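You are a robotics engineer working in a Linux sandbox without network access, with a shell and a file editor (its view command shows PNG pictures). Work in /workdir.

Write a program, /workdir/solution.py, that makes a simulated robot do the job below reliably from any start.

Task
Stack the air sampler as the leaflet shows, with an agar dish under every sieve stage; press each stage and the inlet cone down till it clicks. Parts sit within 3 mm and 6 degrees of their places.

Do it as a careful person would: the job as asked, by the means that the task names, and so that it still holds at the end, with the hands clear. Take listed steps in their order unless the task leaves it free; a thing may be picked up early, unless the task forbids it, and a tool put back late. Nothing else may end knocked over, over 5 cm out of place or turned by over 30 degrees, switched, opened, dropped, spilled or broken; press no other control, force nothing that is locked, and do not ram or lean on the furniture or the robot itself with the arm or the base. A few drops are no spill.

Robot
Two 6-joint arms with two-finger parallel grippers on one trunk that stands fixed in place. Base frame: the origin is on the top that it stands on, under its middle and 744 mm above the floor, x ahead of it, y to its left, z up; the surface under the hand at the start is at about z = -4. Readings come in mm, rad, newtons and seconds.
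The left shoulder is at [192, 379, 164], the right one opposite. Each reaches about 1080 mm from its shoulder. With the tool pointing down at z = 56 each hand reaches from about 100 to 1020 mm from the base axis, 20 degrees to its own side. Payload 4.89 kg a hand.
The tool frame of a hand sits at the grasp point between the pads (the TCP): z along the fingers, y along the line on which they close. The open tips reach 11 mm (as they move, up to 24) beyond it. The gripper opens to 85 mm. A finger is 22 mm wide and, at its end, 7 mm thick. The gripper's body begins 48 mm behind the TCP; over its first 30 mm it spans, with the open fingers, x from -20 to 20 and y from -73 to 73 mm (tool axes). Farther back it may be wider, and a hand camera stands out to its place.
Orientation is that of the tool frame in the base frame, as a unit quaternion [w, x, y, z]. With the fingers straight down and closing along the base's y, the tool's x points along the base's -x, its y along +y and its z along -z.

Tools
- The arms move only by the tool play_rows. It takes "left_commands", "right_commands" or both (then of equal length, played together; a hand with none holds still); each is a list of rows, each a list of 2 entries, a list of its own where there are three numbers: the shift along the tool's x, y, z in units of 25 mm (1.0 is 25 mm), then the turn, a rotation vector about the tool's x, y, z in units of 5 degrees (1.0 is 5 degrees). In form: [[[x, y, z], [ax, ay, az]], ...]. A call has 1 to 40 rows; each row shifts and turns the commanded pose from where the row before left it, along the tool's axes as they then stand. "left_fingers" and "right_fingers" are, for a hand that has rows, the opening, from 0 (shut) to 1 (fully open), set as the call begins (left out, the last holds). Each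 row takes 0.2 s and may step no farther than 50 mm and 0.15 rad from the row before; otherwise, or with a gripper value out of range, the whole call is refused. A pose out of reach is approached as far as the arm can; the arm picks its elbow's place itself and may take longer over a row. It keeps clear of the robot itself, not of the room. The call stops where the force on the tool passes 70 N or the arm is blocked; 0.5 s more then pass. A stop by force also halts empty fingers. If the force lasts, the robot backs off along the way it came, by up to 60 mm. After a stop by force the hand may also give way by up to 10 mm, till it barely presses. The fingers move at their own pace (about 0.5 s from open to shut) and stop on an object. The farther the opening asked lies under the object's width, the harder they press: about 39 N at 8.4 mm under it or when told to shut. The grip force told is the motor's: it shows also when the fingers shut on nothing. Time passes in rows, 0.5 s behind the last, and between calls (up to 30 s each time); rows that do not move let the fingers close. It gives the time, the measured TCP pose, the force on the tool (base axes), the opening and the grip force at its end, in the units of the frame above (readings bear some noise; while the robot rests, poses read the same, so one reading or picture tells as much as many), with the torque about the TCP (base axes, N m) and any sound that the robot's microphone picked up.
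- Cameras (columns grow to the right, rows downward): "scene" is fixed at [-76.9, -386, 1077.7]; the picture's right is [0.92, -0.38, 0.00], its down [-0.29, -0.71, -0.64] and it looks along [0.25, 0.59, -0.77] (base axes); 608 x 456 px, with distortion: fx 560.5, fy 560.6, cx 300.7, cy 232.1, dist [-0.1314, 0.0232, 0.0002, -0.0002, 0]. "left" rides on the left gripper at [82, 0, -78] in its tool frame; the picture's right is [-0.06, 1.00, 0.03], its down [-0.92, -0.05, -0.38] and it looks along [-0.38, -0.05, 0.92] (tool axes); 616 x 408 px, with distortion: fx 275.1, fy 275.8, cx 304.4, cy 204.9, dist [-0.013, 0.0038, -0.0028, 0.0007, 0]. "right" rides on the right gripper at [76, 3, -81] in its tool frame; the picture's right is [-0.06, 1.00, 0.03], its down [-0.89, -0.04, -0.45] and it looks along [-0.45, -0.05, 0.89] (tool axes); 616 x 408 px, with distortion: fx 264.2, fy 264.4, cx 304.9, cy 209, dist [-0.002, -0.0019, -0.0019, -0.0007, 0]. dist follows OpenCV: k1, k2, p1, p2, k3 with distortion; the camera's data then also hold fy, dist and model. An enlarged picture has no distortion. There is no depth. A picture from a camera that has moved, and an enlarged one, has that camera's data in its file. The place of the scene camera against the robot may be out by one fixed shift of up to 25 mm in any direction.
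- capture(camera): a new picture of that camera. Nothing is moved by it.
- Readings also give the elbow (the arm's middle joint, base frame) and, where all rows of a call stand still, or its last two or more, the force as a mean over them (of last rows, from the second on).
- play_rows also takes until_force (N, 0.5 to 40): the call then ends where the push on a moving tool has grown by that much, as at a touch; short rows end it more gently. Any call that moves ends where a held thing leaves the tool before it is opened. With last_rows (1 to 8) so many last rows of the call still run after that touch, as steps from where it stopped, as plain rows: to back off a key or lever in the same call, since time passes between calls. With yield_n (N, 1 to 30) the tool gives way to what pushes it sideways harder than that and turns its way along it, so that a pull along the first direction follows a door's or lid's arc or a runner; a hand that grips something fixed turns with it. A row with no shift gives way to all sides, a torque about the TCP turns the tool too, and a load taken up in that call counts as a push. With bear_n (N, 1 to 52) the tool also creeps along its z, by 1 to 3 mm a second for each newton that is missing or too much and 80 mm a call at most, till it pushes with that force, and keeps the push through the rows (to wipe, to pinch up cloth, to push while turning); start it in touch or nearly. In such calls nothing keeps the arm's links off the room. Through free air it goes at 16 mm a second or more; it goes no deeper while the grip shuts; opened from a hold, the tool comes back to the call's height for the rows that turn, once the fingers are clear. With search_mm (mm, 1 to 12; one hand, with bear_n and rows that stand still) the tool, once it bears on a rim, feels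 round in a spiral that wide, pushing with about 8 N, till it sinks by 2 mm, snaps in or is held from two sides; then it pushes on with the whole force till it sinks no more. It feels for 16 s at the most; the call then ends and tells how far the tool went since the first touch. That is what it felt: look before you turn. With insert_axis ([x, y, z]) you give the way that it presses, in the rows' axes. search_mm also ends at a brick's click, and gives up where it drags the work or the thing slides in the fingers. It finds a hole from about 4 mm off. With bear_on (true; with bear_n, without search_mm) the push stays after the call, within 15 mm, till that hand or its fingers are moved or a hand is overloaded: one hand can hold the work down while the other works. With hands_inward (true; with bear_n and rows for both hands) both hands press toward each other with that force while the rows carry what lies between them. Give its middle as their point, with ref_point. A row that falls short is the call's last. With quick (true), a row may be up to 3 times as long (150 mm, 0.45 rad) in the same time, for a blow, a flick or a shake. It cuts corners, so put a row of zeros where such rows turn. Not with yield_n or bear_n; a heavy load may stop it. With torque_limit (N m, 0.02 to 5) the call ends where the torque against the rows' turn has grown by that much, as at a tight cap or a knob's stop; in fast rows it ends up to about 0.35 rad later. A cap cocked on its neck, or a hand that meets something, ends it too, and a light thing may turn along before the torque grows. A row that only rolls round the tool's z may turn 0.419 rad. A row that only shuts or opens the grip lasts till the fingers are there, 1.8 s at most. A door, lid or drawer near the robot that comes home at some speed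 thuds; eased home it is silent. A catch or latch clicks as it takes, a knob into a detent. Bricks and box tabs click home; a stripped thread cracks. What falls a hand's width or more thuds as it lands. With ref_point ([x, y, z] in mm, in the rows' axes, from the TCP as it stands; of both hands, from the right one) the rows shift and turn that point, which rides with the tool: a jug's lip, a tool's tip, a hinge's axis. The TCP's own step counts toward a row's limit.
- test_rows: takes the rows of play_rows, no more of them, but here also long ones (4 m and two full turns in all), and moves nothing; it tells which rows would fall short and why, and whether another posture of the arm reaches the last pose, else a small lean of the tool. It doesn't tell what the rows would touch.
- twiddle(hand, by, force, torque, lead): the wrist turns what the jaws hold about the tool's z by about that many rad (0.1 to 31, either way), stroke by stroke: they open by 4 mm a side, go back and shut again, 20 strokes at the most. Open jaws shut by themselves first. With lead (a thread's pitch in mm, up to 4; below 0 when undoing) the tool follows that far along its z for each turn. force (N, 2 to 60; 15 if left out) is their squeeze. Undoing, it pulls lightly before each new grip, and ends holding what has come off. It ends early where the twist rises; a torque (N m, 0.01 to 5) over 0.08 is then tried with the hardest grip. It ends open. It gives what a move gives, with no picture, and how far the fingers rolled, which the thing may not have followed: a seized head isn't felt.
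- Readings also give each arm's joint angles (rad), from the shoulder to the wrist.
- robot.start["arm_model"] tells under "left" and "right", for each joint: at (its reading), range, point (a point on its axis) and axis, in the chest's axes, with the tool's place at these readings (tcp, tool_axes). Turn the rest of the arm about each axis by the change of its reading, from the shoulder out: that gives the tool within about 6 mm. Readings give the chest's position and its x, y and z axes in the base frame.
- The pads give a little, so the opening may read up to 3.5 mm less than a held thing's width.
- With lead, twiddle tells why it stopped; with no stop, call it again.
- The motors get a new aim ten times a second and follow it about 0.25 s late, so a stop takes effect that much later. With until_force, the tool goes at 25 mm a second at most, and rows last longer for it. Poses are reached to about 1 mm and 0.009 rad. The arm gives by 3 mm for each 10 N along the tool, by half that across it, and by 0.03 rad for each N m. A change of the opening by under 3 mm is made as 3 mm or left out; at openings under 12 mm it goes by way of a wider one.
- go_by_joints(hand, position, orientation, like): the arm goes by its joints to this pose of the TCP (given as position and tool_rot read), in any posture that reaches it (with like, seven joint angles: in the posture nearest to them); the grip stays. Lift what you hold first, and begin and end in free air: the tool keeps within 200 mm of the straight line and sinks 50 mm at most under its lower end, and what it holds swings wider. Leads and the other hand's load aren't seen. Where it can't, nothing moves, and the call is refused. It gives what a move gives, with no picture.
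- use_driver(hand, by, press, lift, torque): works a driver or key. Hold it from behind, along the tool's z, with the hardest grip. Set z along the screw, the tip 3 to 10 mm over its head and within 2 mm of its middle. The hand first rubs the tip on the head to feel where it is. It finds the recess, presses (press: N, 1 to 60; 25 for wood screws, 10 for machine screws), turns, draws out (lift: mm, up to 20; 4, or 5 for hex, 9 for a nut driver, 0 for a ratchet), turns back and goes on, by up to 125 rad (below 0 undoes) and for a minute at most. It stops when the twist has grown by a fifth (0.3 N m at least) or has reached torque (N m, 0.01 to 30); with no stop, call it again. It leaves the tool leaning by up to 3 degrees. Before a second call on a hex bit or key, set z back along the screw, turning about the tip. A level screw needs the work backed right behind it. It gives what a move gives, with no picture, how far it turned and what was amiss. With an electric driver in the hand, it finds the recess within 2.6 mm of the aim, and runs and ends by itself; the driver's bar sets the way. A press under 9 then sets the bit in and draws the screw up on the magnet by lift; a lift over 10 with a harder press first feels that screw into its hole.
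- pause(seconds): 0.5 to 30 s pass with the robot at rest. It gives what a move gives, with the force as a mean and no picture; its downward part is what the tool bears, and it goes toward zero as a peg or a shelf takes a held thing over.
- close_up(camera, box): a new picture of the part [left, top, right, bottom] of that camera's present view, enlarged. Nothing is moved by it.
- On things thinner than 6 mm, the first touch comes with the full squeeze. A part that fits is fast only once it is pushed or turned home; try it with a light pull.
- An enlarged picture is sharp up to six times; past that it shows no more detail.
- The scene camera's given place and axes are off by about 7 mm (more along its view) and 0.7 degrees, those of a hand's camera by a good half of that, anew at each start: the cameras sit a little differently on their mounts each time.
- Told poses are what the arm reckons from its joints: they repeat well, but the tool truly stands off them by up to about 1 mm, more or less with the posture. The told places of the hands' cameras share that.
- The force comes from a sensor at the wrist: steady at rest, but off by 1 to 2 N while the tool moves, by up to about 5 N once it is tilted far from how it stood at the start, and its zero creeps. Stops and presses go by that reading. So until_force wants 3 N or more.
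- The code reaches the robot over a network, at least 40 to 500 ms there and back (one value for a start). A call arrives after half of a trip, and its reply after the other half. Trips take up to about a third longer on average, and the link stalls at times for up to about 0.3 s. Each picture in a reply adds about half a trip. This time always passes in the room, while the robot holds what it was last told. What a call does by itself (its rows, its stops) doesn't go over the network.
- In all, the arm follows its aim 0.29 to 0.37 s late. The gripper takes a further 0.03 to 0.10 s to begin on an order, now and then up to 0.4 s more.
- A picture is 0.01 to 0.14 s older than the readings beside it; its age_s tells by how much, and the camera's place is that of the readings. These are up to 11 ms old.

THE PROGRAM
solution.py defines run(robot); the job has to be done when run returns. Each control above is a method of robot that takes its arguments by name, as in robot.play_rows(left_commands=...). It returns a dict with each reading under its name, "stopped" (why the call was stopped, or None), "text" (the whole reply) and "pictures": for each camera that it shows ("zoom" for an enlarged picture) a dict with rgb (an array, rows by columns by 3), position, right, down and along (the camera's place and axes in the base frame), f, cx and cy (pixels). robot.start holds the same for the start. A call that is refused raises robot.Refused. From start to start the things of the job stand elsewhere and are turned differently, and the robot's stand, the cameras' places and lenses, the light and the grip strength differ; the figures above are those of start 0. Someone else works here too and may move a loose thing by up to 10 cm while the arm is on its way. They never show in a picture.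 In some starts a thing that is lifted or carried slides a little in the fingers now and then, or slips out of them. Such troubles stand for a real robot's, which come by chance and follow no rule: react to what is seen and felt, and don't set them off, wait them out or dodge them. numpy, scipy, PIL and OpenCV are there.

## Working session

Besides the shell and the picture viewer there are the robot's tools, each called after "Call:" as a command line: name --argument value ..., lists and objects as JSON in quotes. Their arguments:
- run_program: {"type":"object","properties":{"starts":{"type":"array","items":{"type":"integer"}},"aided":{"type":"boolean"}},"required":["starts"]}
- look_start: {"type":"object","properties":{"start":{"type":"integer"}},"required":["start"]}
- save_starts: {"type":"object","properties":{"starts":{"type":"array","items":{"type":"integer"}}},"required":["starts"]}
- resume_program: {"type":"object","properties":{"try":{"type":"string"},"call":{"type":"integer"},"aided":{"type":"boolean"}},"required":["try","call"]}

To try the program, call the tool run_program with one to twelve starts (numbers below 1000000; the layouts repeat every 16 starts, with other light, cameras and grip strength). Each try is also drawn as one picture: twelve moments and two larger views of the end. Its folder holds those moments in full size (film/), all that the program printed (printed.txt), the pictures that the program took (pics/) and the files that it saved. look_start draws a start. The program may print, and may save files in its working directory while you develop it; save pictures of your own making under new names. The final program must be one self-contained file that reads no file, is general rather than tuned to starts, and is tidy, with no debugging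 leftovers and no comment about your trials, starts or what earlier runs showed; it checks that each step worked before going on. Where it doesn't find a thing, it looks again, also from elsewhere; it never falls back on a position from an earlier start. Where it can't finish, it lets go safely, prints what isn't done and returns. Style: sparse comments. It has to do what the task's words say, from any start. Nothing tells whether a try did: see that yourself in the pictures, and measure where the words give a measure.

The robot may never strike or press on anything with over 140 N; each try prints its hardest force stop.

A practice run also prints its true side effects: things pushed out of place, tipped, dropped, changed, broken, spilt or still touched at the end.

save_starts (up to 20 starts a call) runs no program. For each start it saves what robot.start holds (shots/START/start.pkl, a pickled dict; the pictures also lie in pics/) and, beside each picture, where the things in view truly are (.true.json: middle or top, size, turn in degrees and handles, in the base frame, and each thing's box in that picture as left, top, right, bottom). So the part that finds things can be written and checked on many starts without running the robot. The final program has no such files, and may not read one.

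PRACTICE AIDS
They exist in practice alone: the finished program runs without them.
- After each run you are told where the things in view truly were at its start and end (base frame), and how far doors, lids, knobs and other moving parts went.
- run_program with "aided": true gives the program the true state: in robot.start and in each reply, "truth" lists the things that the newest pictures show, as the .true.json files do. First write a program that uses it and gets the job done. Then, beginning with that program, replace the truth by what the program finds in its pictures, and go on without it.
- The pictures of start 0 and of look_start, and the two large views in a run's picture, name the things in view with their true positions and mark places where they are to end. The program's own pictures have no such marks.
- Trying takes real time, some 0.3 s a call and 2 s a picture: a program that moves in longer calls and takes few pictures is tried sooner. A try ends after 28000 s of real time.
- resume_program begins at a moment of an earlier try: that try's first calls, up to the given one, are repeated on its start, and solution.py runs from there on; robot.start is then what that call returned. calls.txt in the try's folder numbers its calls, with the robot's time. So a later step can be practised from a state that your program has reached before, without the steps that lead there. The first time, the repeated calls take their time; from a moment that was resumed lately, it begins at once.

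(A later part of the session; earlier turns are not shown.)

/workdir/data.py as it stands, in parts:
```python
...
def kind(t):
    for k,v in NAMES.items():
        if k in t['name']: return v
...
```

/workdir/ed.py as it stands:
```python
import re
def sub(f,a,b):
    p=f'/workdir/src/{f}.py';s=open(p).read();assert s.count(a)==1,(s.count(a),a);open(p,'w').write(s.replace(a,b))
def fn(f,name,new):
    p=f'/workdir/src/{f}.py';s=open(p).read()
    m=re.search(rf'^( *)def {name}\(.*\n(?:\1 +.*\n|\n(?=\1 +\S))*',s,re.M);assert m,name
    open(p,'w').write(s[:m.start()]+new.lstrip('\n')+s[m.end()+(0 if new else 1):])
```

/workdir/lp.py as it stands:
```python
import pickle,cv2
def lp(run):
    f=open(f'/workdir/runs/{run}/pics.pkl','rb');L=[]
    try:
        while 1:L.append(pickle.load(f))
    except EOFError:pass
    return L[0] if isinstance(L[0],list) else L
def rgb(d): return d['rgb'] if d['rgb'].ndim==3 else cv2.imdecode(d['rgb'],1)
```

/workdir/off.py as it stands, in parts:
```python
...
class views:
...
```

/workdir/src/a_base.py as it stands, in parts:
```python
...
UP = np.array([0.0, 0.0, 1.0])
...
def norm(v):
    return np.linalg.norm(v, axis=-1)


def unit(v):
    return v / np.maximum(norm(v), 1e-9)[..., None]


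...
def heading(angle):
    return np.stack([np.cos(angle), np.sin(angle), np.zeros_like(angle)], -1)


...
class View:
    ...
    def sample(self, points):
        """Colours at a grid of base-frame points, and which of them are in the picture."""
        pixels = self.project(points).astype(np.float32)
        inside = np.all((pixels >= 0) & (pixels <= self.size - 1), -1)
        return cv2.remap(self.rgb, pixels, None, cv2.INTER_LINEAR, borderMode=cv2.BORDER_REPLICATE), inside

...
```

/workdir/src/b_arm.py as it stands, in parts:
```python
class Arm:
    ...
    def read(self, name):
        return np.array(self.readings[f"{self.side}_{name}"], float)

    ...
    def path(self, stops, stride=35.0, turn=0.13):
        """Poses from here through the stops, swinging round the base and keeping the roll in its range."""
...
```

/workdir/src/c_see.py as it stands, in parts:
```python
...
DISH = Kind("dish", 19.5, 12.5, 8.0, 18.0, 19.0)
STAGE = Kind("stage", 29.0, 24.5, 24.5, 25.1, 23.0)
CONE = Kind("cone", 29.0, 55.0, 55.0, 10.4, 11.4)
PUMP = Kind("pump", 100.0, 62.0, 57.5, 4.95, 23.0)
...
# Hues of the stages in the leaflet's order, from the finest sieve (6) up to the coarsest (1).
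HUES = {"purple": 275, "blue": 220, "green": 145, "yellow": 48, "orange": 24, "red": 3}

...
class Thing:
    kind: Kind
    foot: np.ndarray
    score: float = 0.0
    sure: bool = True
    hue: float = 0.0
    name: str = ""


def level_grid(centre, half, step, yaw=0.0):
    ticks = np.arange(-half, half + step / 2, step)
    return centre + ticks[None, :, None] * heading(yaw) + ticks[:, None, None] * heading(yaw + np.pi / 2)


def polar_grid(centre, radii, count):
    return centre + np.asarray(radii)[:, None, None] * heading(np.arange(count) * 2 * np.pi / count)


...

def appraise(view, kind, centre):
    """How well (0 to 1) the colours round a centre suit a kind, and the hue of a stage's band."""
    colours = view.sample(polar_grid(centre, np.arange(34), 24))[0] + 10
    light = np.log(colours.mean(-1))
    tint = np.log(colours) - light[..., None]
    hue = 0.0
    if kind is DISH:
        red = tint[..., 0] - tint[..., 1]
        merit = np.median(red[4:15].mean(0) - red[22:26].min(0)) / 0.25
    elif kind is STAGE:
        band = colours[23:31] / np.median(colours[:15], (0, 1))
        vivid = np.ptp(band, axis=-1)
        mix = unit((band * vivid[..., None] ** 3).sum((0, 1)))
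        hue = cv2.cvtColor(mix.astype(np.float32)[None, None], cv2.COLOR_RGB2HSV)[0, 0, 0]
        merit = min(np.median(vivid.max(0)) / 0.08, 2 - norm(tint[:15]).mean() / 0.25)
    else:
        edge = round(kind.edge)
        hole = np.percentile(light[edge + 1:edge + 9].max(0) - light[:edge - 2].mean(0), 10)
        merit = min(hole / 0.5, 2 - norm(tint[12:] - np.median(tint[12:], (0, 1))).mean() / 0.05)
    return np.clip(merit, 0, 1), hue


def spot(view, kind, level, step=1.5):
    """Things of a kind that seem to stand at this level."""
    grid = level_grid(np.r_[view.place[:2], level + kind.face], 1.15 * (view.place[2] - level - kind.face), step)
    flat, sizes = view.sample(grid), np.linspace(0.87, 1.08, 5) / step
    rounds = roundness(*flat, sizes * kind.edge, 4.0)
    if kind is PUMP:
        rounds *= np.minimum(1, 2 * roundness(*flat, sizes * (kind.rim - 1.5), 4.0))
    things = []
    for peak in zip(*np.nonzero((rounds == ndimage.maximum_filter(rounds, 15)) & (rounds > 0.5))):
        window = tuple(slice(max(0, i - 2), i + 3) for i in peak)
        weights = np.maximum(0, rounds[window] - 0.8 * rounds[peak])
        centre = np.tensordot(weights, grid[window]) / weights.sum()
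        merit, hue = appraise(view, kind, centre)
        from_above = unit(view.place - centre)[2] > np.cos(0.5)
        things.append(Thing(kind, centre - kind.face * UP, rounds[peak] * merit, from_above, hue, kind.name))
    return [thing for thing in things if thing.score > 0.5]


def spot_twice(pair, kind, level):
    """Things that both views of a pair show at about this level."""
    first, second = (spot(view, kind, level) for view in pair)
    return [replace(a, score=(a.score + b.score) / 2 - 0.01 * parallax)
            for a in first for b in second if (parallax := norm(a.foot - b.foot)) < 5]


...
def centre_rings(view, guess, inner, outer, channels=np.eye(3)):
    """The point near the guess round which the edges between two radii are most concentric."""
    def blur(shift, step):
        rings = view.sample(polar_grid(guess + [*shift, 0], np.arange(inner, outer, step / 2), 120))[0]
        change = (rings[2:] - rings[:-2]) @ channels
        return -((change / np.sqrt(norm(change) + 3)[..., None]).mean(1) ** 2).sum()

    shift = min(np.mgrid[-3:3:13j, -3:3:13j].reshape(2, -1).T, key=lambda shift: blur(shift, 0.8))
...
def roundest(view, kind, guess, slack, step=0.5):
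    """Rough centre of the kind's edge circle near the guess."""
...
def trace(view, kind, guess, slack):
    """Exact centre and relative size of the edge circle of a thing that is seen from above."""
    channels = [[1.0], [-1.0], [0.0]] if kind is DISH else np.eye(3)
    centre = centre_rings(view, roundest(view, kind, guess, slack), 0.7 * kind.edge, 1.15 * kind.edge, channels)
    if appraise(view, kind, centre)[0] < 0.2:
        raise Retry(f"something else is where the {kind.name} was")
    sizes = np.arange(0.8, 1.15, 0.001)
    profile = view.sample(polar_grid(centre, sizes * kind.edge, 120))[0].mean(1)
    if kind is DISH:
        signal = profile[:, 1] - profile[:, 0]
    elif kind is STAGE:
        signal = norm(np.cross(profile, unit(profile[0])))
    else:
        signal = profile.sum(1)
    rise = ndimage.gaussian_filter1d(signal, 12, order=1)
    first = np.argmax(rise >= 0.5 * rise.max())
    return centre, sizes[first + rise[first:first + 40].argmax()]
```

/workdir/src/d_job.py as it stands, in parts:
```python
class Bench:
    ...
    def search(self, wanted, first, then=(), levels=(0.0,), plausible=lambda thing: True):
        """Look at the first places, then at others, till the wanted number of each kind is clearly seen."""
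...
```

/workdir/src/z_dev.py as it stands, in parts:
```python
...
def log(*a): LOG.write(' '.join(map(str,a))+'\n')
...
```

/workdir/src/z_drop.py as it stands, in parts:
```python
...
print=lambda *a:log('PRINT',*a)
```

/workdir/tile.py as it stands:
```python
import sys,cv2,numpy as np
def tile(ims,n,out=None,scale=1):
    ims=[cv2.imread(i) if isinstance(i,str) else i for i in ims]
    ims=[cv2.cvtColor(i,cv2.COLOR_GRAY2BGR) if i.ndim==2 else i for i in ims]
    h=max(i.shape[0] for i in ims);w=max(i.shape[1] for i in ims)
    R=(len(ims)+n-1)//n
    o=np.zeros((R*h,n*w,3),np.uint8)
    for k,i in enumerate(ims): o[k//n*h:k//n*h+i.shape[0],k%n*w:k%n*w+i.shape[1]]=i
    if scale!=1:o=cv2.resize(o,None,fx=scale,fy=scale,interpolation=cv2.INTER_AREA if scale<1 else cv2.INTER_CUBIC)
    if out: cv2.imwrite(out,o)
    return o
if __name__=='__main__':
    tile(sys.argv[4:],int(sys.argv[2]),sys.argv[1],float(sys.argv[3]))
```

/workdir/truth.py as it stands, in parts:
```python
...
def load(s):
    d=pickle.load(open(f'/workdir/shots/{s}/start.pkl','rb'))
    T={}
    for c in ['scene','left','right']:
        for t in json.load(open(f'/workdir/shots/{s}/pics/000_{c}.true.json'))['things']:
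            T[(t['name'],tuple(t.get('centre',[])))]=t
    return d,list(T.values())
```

```bash
cd /workdir && cat > t_round.py <<'E'
exec(open('off.py').read())
import os
if not os.path.exists('round.pkl'):
    C=[]
    for r in sorted(glob.glob('runs/0[12][0678]_*/dev.txt')+glob.glob('runs/022_*/dev.txt')):
        run=r[5:-8]
        if run<'016':continue
        t=open(r).read();V=views(run);s=float(re.search(r'CAL \w+ ([\d.]+)',t)[1]);ax=None;n=0
        for m in re.finditer(r'TRACE (\d+) .*\nMEAS (\w+) \[(.*?)\](\nROUND \[(.*?)\])?',t):
            p=np.array(m[3].split(),float);i=int(m[1])
            if V.L[i][0].startswith('measure<find_seat') and m[2]!='dish': ax=(m[2],p)
            if m[5] and ax and (ax[0]=='pump' or (n:=n+1)%3==0):
                v=V[i];v.rgb=v.rgb.astype(np.uint8);C.append((run,i,v,s,ax,p,np.array(m[5].split(),float)))
    pickle.dump(C,open('round.pkl','wb'))
C=pickle.load(open('round.pkl','rb'))
if __name__=='__main__':
    ims=[]
    for k in(True,False):
        E=[(norm((c[6]-c[4][1])[:2]),c) for c in C if (c[4][0]=='pump')==k];E.sort(key=lambda e:-e[0])
        print(len(E),[(round(e,2),c[0][:3]+c[0][9:]) for e,c in E[:14]],np.median([e for e,c in E]))
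        if k:
          for e,c in E[:1]+E[6:8]:
            ims.append(c[2].sample(level_grid(np.r_[c[4][1][:2],c[6][2]],36,.2))[0][:,:,::-1].copy())
    tile(ims,3,'v/a.png',1)
E
python3 t_round.py
```

```text
72 [(2.15, '0228'), (2.09, '0228'), (1.97, '0228'), (1.92, '0228'), (1.86, '0228'), (0.66, '02215'), (0.63, '0173'), (0.6, '0178'), (0.55, '0223'), (0.52, '0173'), (0.52, '0160'), (0.44, '0200'), (0.44, '01710'), (0.42, '0171')] 0.21283589213423998
74 [(0.79, '0225'), (0.68, '018102'), (0.57, '01710'), (0.5, '0160'), (0.49, '0178'), (0.45, '018101'), (0.45, '0160'), (0.42, '0173'), (0.4, '018110'), (0.38, '0173'), (0.37, '018110'), (0.34, '01814'), (0.33, '0186'), (0.32, '018110')] 0.19781077355047194
```

View /workdir/v/a.png

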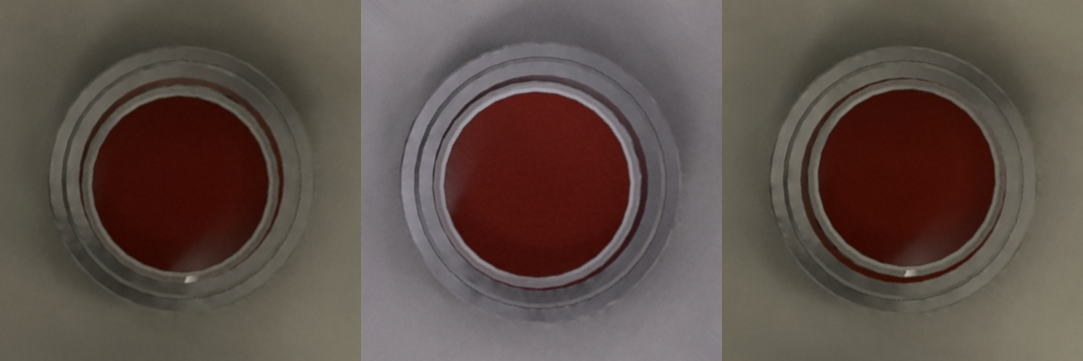

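```bash
cd /workdir && cat > t2.py <<'E'
__name__='x';exec(open('t_round.py').read())
def cr(view, guess, inner, outer, mode):
    def blur(shift, step):
        rings = view.sample(polar_grid(guess + [*shift, 0], np.arange(inner, outer, step / 2), 120))[0]
        change = (rings[2:] - rings[:-2])
        if mode==0: return -((change / np.sqrt(norm(change) + 3)[..., None]).mean(1) ** 2).sum()
        if mode==1: return -((norm(change)/(norm(change)+6)).mean(1)).var()
        if mode==2: return -((change/(norm(change)+3)[...,None]).mean(1)**2).sum()
        if mode==3: return -((change/(norm(change)+8)[...,None]).mean(1)**2).sum()
    G=np.mgrid[-3:3:13j, -3:3:13j].reshape(2, -1).T;B=np.array([blur(s,.8) for s in G]);shift=G[B.argmin()]
    options = {"initial_simplex": shift + 0.25 * np.eye(3, 2), "xatol": 0.01, "fatol": 1}
    return guess + [*minimize(blur, shift, (0.4,), "Nelder-Mead", options=options).x, 0],B[norm(G-shift)>1.4].min()/B.min()
for c in C:c[2].rgb=c[2].rgb.astype(np.float32)
for mode,inner in((0,22.5),(0,23.5),(1,22.5),(1,20.3),(2,22.5),(3,22.5),(2,23.5)):
    for k in(True,False):
        R=[(norm((r[0]-c[4][1])[:2]),r[1]) for c in C if (c[4][0]=='pump')==k for r in [cr(c[2],np.r_[c[5][:2],c[6][2]],inner*c[3],30.5*c[3],mode)]];R=np.array(R)
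        print(mode,inner,k,np.sort(R[:,0])[-5:],np.median(R[:,0]).round(2),'rival',np.sort(R[:,1])[-4:])
E
python3 t2.py
```

```text
0 22.5 True [1.88 1.93 1.95 2.07 2.13] 0.21 rival [0.88 0.92 0.94 0.97]
0 22.5 False [0.48 0.51 0.57 0.68 0.79] 0.2 rival [0.53 0.54 0.55 0.56]
0 23.5 True [0.5  0.53 0.64 0.65 0.74] 0.21 rival [0.76 0.78 0.87 0.9 ]
0 23.5 False [0.48 0.5  0.55 0.67 0.8 ] 0.19 rival [0.47 0.49 0.5  0.55]
1 22.5 True [0.36 0.41 0.49 0.5  0.53] 0.17 rival [0.47 0.5  0.5  0.53]
1 22.5 False [0.48 0.49 0.53 0.68 0.78] 0.19 rival [0.32 0.32 0.33 0.36]
1 20.3 True [0.37 0.39 0.5  0.54 0.54] 0.19 rival [0.44 0.46 0.51 0.56]
1 20.3 False [0.47 0.51 0.54 0.7  0.77] 0.2 rival [0.3  0.31 0.31 0.31]
2 22.5 True [0.61 0.62 0.64 0.65 0.66] 0.21 rival [0.82 0.85 0.85 0.87]
2 22.5 False [0.49 0.52 0.55 0.67 0.8 ] 0.22 rival [0.59 0.6  0.61 0.63]
3 22.5 True [0.63 0.65 0.66 0.73 0.74] 0.22 rival [0.89 0.94 0.97 1.  ]
3 22.5 False [0.49 0.51 0.57 0.67 0.8 ] 0.21 rival [0.57 0.58 0.58 0.62]
2 23.5 True [0.52 0.55 0.63 0.65 0.74] 0.2 rival [0.7  0.71 0.72 0.74]
2 23.5 False [0.49 0.51 0.56 0.65 0.79] 0.21 rival [0.57 0.57 0.58 0.67]
```

```bash
cd /workdir && cat > t3.py <<'E'
exec(open('off.py').read())
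def cr(view, guess, inner, outer, ch, mode):
    def blur(shift, step):
        rings = view.sample(polar_grid(guess + [*shift, 0], np.arange(inner, outer, step / 2), 120))[0]
        change = (rings[2:] - rings[:-2])@ch
        if mode==0: return -((change / np.sqrt(norm(change) + 3)[..., None]).mean(1) ** 2).sum()
        if mode==1: return -((norm(change)/(norm(change)+6)).mean(1)).var()
    G=np.mgrid[-3:3:13j, -3:3:13j].reshape(2, -1).T;B=np.array([blur(s,.8) for s in G]);shift=G[B.argmin()]
    options = {"initial_simplex": shift + 0.25 * np.eye(3, 2), "xatol": 0.01, "fatol": 1}
    return guess + [*minimize(blur, shift, (0.4,), "Nelder-Mead", options=options).x, 0],B[norm(G-shift)>1.4].min()/B.min()
K={k.name:k for k in(DISH,STAGE,CONE,PUMP)};O=[]
def col(v,c):
    l=np.log(v.sample(polar_grid(c,np.arange(15),24))[0]+10);t=l-np.log(np.exp(l).mean(-1))[...,None]
    return np.percentile(t[...,0]-t[...,1],90),np.median(norm(t))
for r in sorted(glob.glob('runs/01[678]_*/dev.txt')+glob.glob('runs/022_*/dev.txt')):
    run=r[5:-8];t=open(r).read();V=views(run)
    for m in re.finditer(r'TRACE (\d+) (\w+) \[.*?\] \[(.*?)\].*\nMEAS (\w+)',t):
        i=int(m[1]);k=K[m[2]];c=np.array(m[3].split(),float);v=V[i]
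        ch=[[1.],[-1.],[0.]] if k is DISH else np.eye(3)
        a,b=(cr(v,c+[.3,-.2,0],.7*k.edge,1.15*k.edge,ch,mode) for mode in(0,1))
        O.append((run,i,k.name,m[4],v.who,norm(a[0]-b[0]),a[1],b[1],col(v,c),col(V[i+1],c) if i+1<len(V) and V.L[i+1][0].startswith('pick') else None))
pickle.dump(O,open('t3.pkl','wb'))
for k in K:
    A=np.array([o[5:8] for o in O if o[2]==k]);print(k,len(A),np.sort(A,0)[-5:].T.tolist().__repr__()[:0],np.sort(A,0)[-5:].T)
print('dish red',[(round(o[8][0],2),o[9] and round(o[9][0],2),o[0][:3]+o[0][9:]) for o in sorted([o for o in O if o[2]=='dish'],key=lambda o:o[8][0])[:18]])
print('stage tint',[(round(o[8][1],2),o[9] and round(o[9][1],2),o[3],o[0][:3]+o[0][9:]) for o in sorted([o for o in O if o[2]=='stage'],key=lambda o:-o[8][1])[:10]])
E
python3 t3.py
```

```text
dish 577  [[0.61 0.62 0.67 0.69 0.74]
 [0.96 0.97 0.97 0.99 1.  ]
 [0.91 0.92 0.93 0.93 0.94]]
stage 534  [[2.65 3.   3.35 3.36 3.76]
 [0.94 0.96 0.97 0.98 0.98]
 [0.94 0.95 0.97 0.99 1.  ]]
cone 42  [[0.27 0.67 0.79 1.03 1.04]
 [0.7  0.7  0.71 0.74 0.78]
 [0.37 0.38 0.39 0.41 0.62]]
pump 35  [[0.03 0.03 0.04 0.09 0.1 ]
 [0.28 0.28 0.29 0.3  0.31]
 [0.07 0.07 0.07 0.07 0.08]]
dish red [(0.08, 0.07, '02215'), (0.14, None, '02215'), (0.15, None, '02215'), (0.24, None, '0225'), (0.24, None, '0225'), (0.26, 0.19, '0225'), (0.75, 0.95, '018111'), (0.78, 1.08, '0174'), (0.81, 0.82, '018111'), (0.82, 0.83, '018111'), (0.82, 0.83, '018111'), (0.82, 0.92, '018105'), (0.85, 0.93, '018105'), (0.85, 0.93, '018105'), (0.88, 0.83, '018111'), (0.88, 0.78, '018105'), (0.88, 1.01, '018111'), (0.9, 0.77, '018111')]
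stage tint [(0.39, 0.32, 'green', '0221'), (0.34, None, 'blue', '022102'), (0.3, 0.7, 'green', '0221'), (0.29, 0.39, 'blue', '022102'), (0.25, 0.41, 'blue', '022102'), (0.25, 0.44, 'green', '0221'), (0.22, None, 'blue', '022102'), (0.2, 0.29, 'blue', '022102'), (0.12, None, 'green', '018102'), (0.12, 0.12, 'purple', '022102')]
```

```bash
cd /workdir && cat > t4.py <<'E'
exec(open('t3.py').read().split("for r in sorted")[0])
O=pickle.load(open('t3.pkl','rb'))
A=np.array([o[5:8] for o in O if o[2]=='stage' and o[0]<'02']);print(np.sort(A,0)[-5:].T)
for o in sorted([o for o in O if o[2]=='cone'],key=lambda o:-o[5])[:4]+sorted([o for o in O if o[2]=='stage' and o[0]<'02'],key=lambda o:-o[5])[:3]: print(o[:5],round(o[5],2))
__name__='x';exec(open('t_round.py').read())
R=[]
for c in C:
    v=c[2];v.rgb=v.rgb.astype(np.float32);ax=cr(v,np.r_[c[5][:2],c[6][2]],22.5*c[3],30.5*c[3],np.eye(3),1)[0]
    R.append([norm((cr(v,c[5]+8*c[3]*UP,12.6,20.7,[[1.],[-1.],[0.]],m)[0]-ax)[:2]) for m in(0,1)]);v.rgb=None
print(np.sort(R,0)[-6:].T,np.mean(R,0))
S=[]
for o in O:
    if o[2]=='stage' and o[8][1]>.085:
        t=open(f'runs/{o[0]}/dev.txt').read();c=np.array(re.search(rf'TRACE {o[1]} \w+ \[.*?\] \[(.*?)\]',t)[1].split(),float)
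        l=np.log(views(o[0])[o[1]].sample(polar_grid(c,np.arange(20),24))[0]+10);t=norm(l-l.mean(-1)[...,None]);S.append((o[8][1]>.15,*np.percentile(t[:15],(50,75,90)),*np.percentile(t[8:20],(50,75,90))))
S=np.array(S);print(S[S[:,0]==0].max(0),S[S[:,0]==1].min(0))
E
python3 t4.py
```

```text
[[0.11 0.13 0.18 0.22 0.24]
 [0.66 0.66 0.67 0.67 0.72]
 [0.44 0.45 0.45 0.47 0.47]]
('017_start5', 126, 'cone', 'cone', 'measure<pick') 1.04
('018_start101', 93, 'cone', 'cone', 'measure<pick') 1.03
('018_start106', 83, 'cone', 'cone', 'measure<pick') 0.79
('017_start8', 95, 'cone', 'cone', 'measure<pick') 0.67
('017_start8', 38, 'stage', 'purple', 'measure<pick') 0.24
('017_start8', 48, 'stage', 'blue', 'measure<pick') 0.22
('018_start101', 50, 'stage', 'green', 'measure<pick') 0.18
[[0.82 0.86 0.87 0.92 0.93 0.94]
 [0.92 0.92 0.92 0.93 0.93 0.94]] [0.44 0.52]
[0.   0.12 0.13 0.17 0.12 0.13 0.18] [1.   0.2  0.22 0.24 0.19 0.23 0.25]
```

```bash
cd /workdir && cat > t5.py <<'E'
exec(open('t3.py').read().split("for r in sorted")[0])
ims=[]
for run,i in(('017_start5',126),('018_start101',93),('018_start106',83)):
    t=open(f'runs/{run}/dev.txt').read();c=np.array(re.search(rf'TRACE {i} \w+ \[.*?\] \[(.*?)\]',t)[1].split(),float);v=views(run)[i]
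    im=(1.5*v.sample(level_grid(c,15,.1))[0][:,:,::-1]).clip(0,255).astype(np.uint8).copy()
    for m,colr in((0,(0,0,255)),(1,(0,255,0))):
        p=(cr(v,c+[.3,-.2,0],7.3,12,np.eye(3),m)[0]-c)[:2]*10+150
        for a in np.arange(16)*np.pi/8: cv2.circle(im,tuple((p+104*heading(a)[:2]).astype(int).tolist()),2,colr,-1)
    ims.append(im)
tile(ims,3,'v/a.png',1)
E
python3 t5.py
```

```text
(no output)
```

View /workdir/v/a.png

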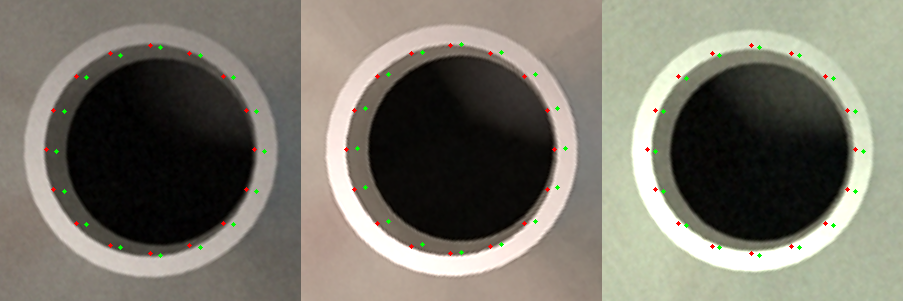

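```bash
cd /workdir && cp -r src src_bak22 && python3 - <<'E'
from ed import *
sub('c_see','"purple": 275, "blue": 220, "green": 145, "yellow": 48, "orange": 24, "red": 3','"purple": 266, "blue": 220, "green": 140, "yellow": 42, "orange": 21, "red": 3')
sub('c_see','''    hue: float = 0.0
    name: str = ""
''','''    hue: float = 0.0
    upturned: bool = False
    name: str = ""


def hue_gap(a, b):
    return abs((np.subtract.outer(a, b) + 180) % 360 - 180)
''')
fn('c_see','appraise','''
def appraise(view, kind, centre):
    """How well (0 to 1) the colours round a centre suit a kind, a stage's hue, and whether it is upside down."""
    colours = view.sample(polar_grid(centre, np.arange(34), 24))[0] + 10
    light = np.log(colours.mean(-1))
    tint = np.log(colours) - light[..., None]
    hue, upturned = 0.0, False
    if kind is DISH:
        red = tint[..., 0] - tint[..., 1]
        upturned = np.percentile(red[:15], 90) < 0.5
        merit = np.median(red[4:15].mean(0) - red[22:26].min(0)) / 0.2
    elif kind is STAGE:
        band = colours[23:31] / np.median(colours[:15], (0, 1))
        vivid = np.ptp(band, axis=-1)
        mix = unit((band * vivid[..., None] ** 3).sum((0, 1)))
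        hue = cv2.cvtColor(mix.astype(np.float32)[None, None], cv2.COLOR_RGB2HSV)[0, 0, 0]
        merit = min(np.median(vivid.max(0)) / 0.08, 2 - norm(tint[:15]).mean() / 0.25)
        # The sieve on top is bare metal, but the underside has the band's colour all over.
        dye = np.percentile(norm(tint), 70, 1)
        if dye[8:23].min() > max(0.15, 0.45 * dye[23:29].max()):
            merit, upturned = 0.95, True
    else:
        edge = round(kind.edge)
        hole = np.percentile(light[edge + 1:edge + 9].max(0) - light[:edge - 2].mean(0), 10)
        merit = min(hole / 0.5, 2 - norm(tint[12:] - np.median(tint[12:], (0, 1))).mean() / 0.05)
    return np.clip(merit, 0, 1), hue, upturned
''')
sub('c_see','''        merit, hue = appraise(view, kind, centre)
        from_above = unit(view.place - centre)[2] > np.cos(0.5)
        things.append(Thing(kind, centre - kind.face * UP, rounds[peak] * merit, from_above, hue, kind.name))
''','''        merit, hue, upturned = appraise(view, kind, centre)
        from_above = unit(view.place - centre)[2] > np.cos(0.5)
        things.append(Thing(kind, centre - kind.face * UP, rounds[peak] * merit, from_above, hue, upturned, kind.name))
''')
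sub('c_see','''        change = (rings[2:] - rings[:-2]) @ channels
        return -((change / np.sqrt(norm(change) + 3)[..., None]).mean(1) ** 2).sum()
''','''        change = norm((rings[2:] - rings[:-2]) @ channels)
        return -(change / (change + 6)).mean(1).var()
''')
sub('c_see','''    centre = centre_rings(view, roundest(view, kind, guess, slack), 0.7 * kind.edge, 1.15 * kind.edge, channels)
''','''    outer = (1.35 if kind is CONE else 1.15) * kind.edge
    centre = centre_rings(view, roundest(view, kind, guess, slack), 0.7 * kind.edge, outer, channels)
''')
E
cat > t6.py <<'E'
exec(open('off.py').read())
O=pickle.load(open('t3.pkl','rb'));E=[];U=[]
def ratio(v,c):
    colours = v.sample(polar_grid(c, np.arange(34), 24))[0] + 10;dye=np.percentile(norm(np.log(colours/colours.mean(-1)[...,None])),70,1);return round(dye[8:23].min()/dye[23:29].max(),2),round(dye[8:23].min(),2)
for o in O:
    if o[2]=='cone' or o[2]=='stage' and o[8][1]>.08:
        t=open(f'runs/{o[0]}/dev.txt').read();c=np.array(re.search(rf'TRACE {o[1]} \w+ \[.*?\] \[(.*?)\]',t)[1].split(),float);v=views(o[0])[o[1]]
        if o[2]=='cone':E.append(norm(trace(v,CONE,c,10)[0]-c))
        else:U.append(ratio(v,c))
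print(np.sort(E)[-5:],sorted(U)[-12:])
W=[];FP=[]
for r in sorted(glob.glob('runs/018_*/dev.txt')+glob.glob('runs/017_*/dev.txt')+glob.glob('runs/022_*/dev.txt')):
    run=r[5:-8];V=views(run);I=[i for i in range(len(V)-1) if V.L[i][0][:4]==V.L[i+1][0][:4]=='wide' and 50<norm(V.L[i][1]['told_place']-V.L[i+1][1]['told_place'])<62]
    for i in I[:4]+(I[-8:-4] if run>'02' else []):
        p=[V[i],V[i+1]]
        for k in(DISH,STAGE):
            for t in spot_twice(p,k,0):
                if t.score>.66:
                    if t.upturned:FP.append((run[:3]+run[9:],k.name,*t.foot[:2].astype(int),round(t.score,2),t.sure))
                    elif k is STAGE:W.append(ratio(p[0],t.foot+24.5*UP)+(run[:3]+run[9:],*t.foot[:2].astype(int),t.sure))
print(len(W),sorted(W)[-8:]);print(FP)
E
python3 t6.py
```

```text
[0.06 0.09 0.1  0.55 1.09] [(0.37, 0.12), (0.38, 0.12), (0.39, 0.12), (0.4, 0.32), (0.42, 0.12), (0.45, 0.21), (0.63, 0.21), (0.71, 0.36), (0.73, 0.35), (0.75, 0.32), (0.76, 0.33), (0.8, 0.34)]
293 [(0.94, 0.1, '01814', 296, -293, True), (0.97, 0.08, '0228', 198, 692, True), (0.99, 0.07, '018108', 417, -215, True), (1.01, 0.08, '02212', 423, -213, True), (1.02, 0.13, '0174', 182, 201, True), (1.03, 0.06, '01711', 364, 36, False), (1.1, 0.06, '0178', 197, 694, True), (1.19, 0.04, '01711', 206, 167, True)]
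[('0171', 'dish', 232, 140, 0.76, True), ('01710', 'dish', 651, 717, 0.83, False), ('01710', 'dish', 212, 89, 0.76, True), ('01711', 'dish', 353, 44, 0.7, False), ('01713', 'dish', 288, 668, 0.82, False), ('01713', 'dish', 438, 762, 0.84, False), ('01713', 'dish', 247, 160, 0.76, True), ('01713', 'dish', 361, 189, 0.89, True), ('01713', 'dish', 441, 757, 0.71, True), ('0173', 'dish', 231, 175, 0.7, True), ('0174', 'dish', 178, 208, 0.77, True), ('0178', 'stage', 316, 34, 0.76, False), ('0178', 'stage', 239, 50, 0.75, False), ('0178', 'stage', 177, 79, 0.72, False), ('0178', 'stage', 333, 130, 0.77, False), ('0178', 'stage', 257, 136, 0.78, False), ('0178', 'stage', 192, 188, 0.7, False), ('0178', 'stage', 314, 20, 0.72, True), ('0178', 'stage', 332, 116, 0.75, True), ('0178', 'stage', 255, 124, 0.73, True), ('0178', 'stage', 190, 175, 0.7, True), ('018101', 'dish', 208, 147, 0.71, True), ('018102', 'dish', 250, 655, 0.91, False), ('018102', 'dish', 127, 187, 0.7, True), ('018108', 'dish', 787, -721, 0.83, True), ('018108', 'dish', 693, -657, 0.69, True), ('018114', 'dish', 409, 648, 0.81, False), ('018114', 'dish', 298, 121, 0.88, True), ('018114', 'dish', 406, 642, 0.77, True), ('01814', 'dish', 295, -285, 0.71, True), ('0186', 'dish', 256, 654, 0.9, False), ('0186', 'dish', 258, 650, 0.71, True), ('0220', 'dish', 231, 171, 0.73, True), ('0220', 'stage', 457, 628, 0.66, True), ('0220', 'stage', 464, 626, 0.67, True), ('0220', 'stage', 458, 629, 0.67, True), ('0221', 'dish', 231, 140, 0.72, True), ('0221', 'stage', 473, 441, 0.75, True), ('0221', 'stage', 495, 298, 0.84, True), ('0221', 'stage', 501, 297, 0.81, False), ('022102', 'dish', 251, 655, 0.91, False), ('022102', 'dish', 128, 185, 0.7, True), ('022102', 'stage', 451, 445, 0.79, False), ('022102', 'stage', 329, 545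, 0.82, True), ('022102', 'stage', 450, 443, 0.78, True), ('022102', 'stage', 328, 542, 0.81, True), ('022102', 'stage', 450, 439, 0.81, False), ('022102', 'stage', 327, 538, 0.84, False), ('022102', 'stage', 328, 547, 0.84, True), ('02212', 'dish', 427, -215, 0.69, True), ('02212', 'dish', 791, -713, 0.89, True), ('02212', 'dish', 791, -713, 0.84, False), ('02212', 'dish', 422, -218, 0.91, True), ('02215', 'stage', 484, 4, 0.81, True), ('02215', 'stage', 485, 6, 0.83, True), ('02215', 'stage', 484, 6, 0.81, True), ('0223', 'dish', 232, 174, 0.7, True), ('0223', 'stage', 388, 761, 0.85, True), ('0228', 'stage', 316, 33, 0.74, False), ('0228', 'stage', 239, 48, 0.74, False), ('0228', 'stage', 174, 79, 0.73, False), ('0228', 'stage', 333, 130, 0.77, False), ('0228', 'stage', 257, 136, 0.78, False), ('0228', 'stage', 192, 188, 0.72, False), ('0228', 'stage', 314, 20, 0.74, True), ('0228', 'stage', 238, 35, 0.72, True), ('0228', 'stage', 332, 116, 0.73, True), ('0228', 'stage', 255, 124, 0.75, True), ('0228', 'stage', 191, 175, 0.67, True), ('0228', 'stage', 460, 523, 0.87, True), ('0228', 'stage', 458, 517, 0.85, True), ('0228', 'dish', 192, 180, 0.71, True), ('0228', 'stage', 456, 525, 0.89, True)]
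```

```bash
cd /workdir && python3 - <<'E'
from ed import *
sub('c_see','''    upturned: bool = False
    name: str = ""
''','''    name: str = ""
    upturned: bool = False
''')
fn('c_see','appraise','''
def appraise(view, kind, centre):
    """How well (0 to 1) the colours round a centre suit a kind, and the hue of a stage's band."""
    colours = view.sample(polar_grid(centre, np.arange(34), 24))[0] + 10
    light = np.log(colours.mean(-1))
    tint = np.log(colours) - light[..., None]
    hue = 0.0
    if kind is DISH:
        red = tint[..., 0] - tint[..., 1]
        merit = np.median(red[4:15].mean(0) - red[22:26].min(0)) / 0.22
    elif kind is STAGE:
        band = colours[23:31] / np.median(colours[:15], (0, 1))
        vivid = np.ptp(band, axis=-1)
        mix = unit((band * vivid[..., None] ** 3).sum((0, 1)))
        hue = cv2.cvtColor(mix.astype(np.float32)[None, None], cv2.COLOR_RGB2HSV)[0, 0, 0]
        upright = min(np.median(vivid.max(0)) / 0.08, 2 - norm(tint[:15]).mean() / 0.25)
        coloured_all_over = np.percentile(norm(tint[8:23]), 70, 1).min() > 0.16
        merit = max(upright, 0.95 * coloured_all_over)
    else:
        edge = round(kind.edge)
        hole = np.percentile(light[edge + 1:edge + 9].max(0) - light[:edge - 2].mean(0), 10)
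        merit = min(hole / 0.5, 2 - norm(tint[12:] - np.median(tint[12:], (0, 1))).mean() / 0.05)
    return np.clip(merit, 0, 1), hue


def upside_down(view, kind, centre, size):
    """From below, a dish is pale, and a stage has its band's colour in place of bare metal."""
    colours = np.log(view.sample(polar_grid(centre, size * np.array([14, 20, 27]), 48))[0] + 10)
    agar, rim, band = colours - colours.mean(-1, keepdims=True)
    if kind is DISH:
        return np.percentile(agar[:, 0] - agar[:, 1], 90) < 0.48
    return kind is STAGE and np.percentile(norm(band - rim), 35) < 0.8 * np.median(norm(rim))
''')
sub('c_see','merit, hue, upturned = appraise','merit, hue = appraise')
sub('c_see','hue, upturned, kind.name','hue, kind.name')
E
cat > t6.py <<'E'
exec(open('off.py').read())
O=pickle.load(open('t3.pkl','rb'));E=[];U=[];last=None;D=[]
def ratio(v,c,size):
    colours = np.log(v.sample(polar_grid(c, size * np.array([14, 20, 27]), 48))[0] + 10)
    agar, rim, band = colours - colours.mean(-1, keepdims=True);return round(np.percentile(norm(band - rim), 35) / np.median(norm(rim)),2),round(np.median(norm(rim)),2),round(np.percentile(agar[:, 0] - agar[:, 1], 90),2)
for o in O:
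    if o[0]!=last:t=open(f'runs/{o[0]}/dev.txt').read();V=views(o[0]);last=o[0]
    m=re.search(rf'TRACE {o[1]} \w+ \[.*?\] \[(.*?)\] (\S+)',t);c=np.array(m[1].split(),float);v=V[o[1]]
    if o[2]=='cone':E.append([norm(centre_rings(v,c+[.3,.2,0],a*10.4,b*10.4)-c) for a,b in((.7,1.35),(.85,1.35),(.9,1.35),(.95,1.35))])
    elif o[2]=='stage':U.append(ratio(v,c,float(m[2]))[:2]+(o[0][:3]+o[0][9:],))
    elif o[2]=='dish':D.append(ratio(v,c,float(m[2]))[2])
print(np.sort(E,0)[-5:].T,sorted(U)[:16],sorted(D)[:10])
E
python3 t6.py
```

```text
[[0.1  0.11 0.55 1.09 1.12]
 [0.08 0.11 0.12 0.55 1.15]
 [0.1  0.12 0.13 0.56 1.1 ]
 [0.11 0.11 0.16 0.55 1.84]] [(0.32, 0.33, '0221'), (0.4, 0.1, '0228'), (0.43, 0.1, '0228'), (0.6, 0.1, '0228'), (0.61, 0.03, '0223'), (0.7, 0.04, '0223'), (0.71, 0.03, '0223'), (0.84, 0.32, '022102'), (0.91, 0.03, '0223'), (0.92, 0.57, '022102'), (0.95, 0.55, '022102'), (0.97, 0.54, '022102'), (0.97, 0.57, '022102'), (1.0, 0.03, '0223'), (1.02, 0.03, '0223'), (1.08, 0.03, '0223')] [0.08, 0.13, 0.13, 0.24, 0.25, 0.25, 0.8, 0.83, 0.85, 0.85]
```

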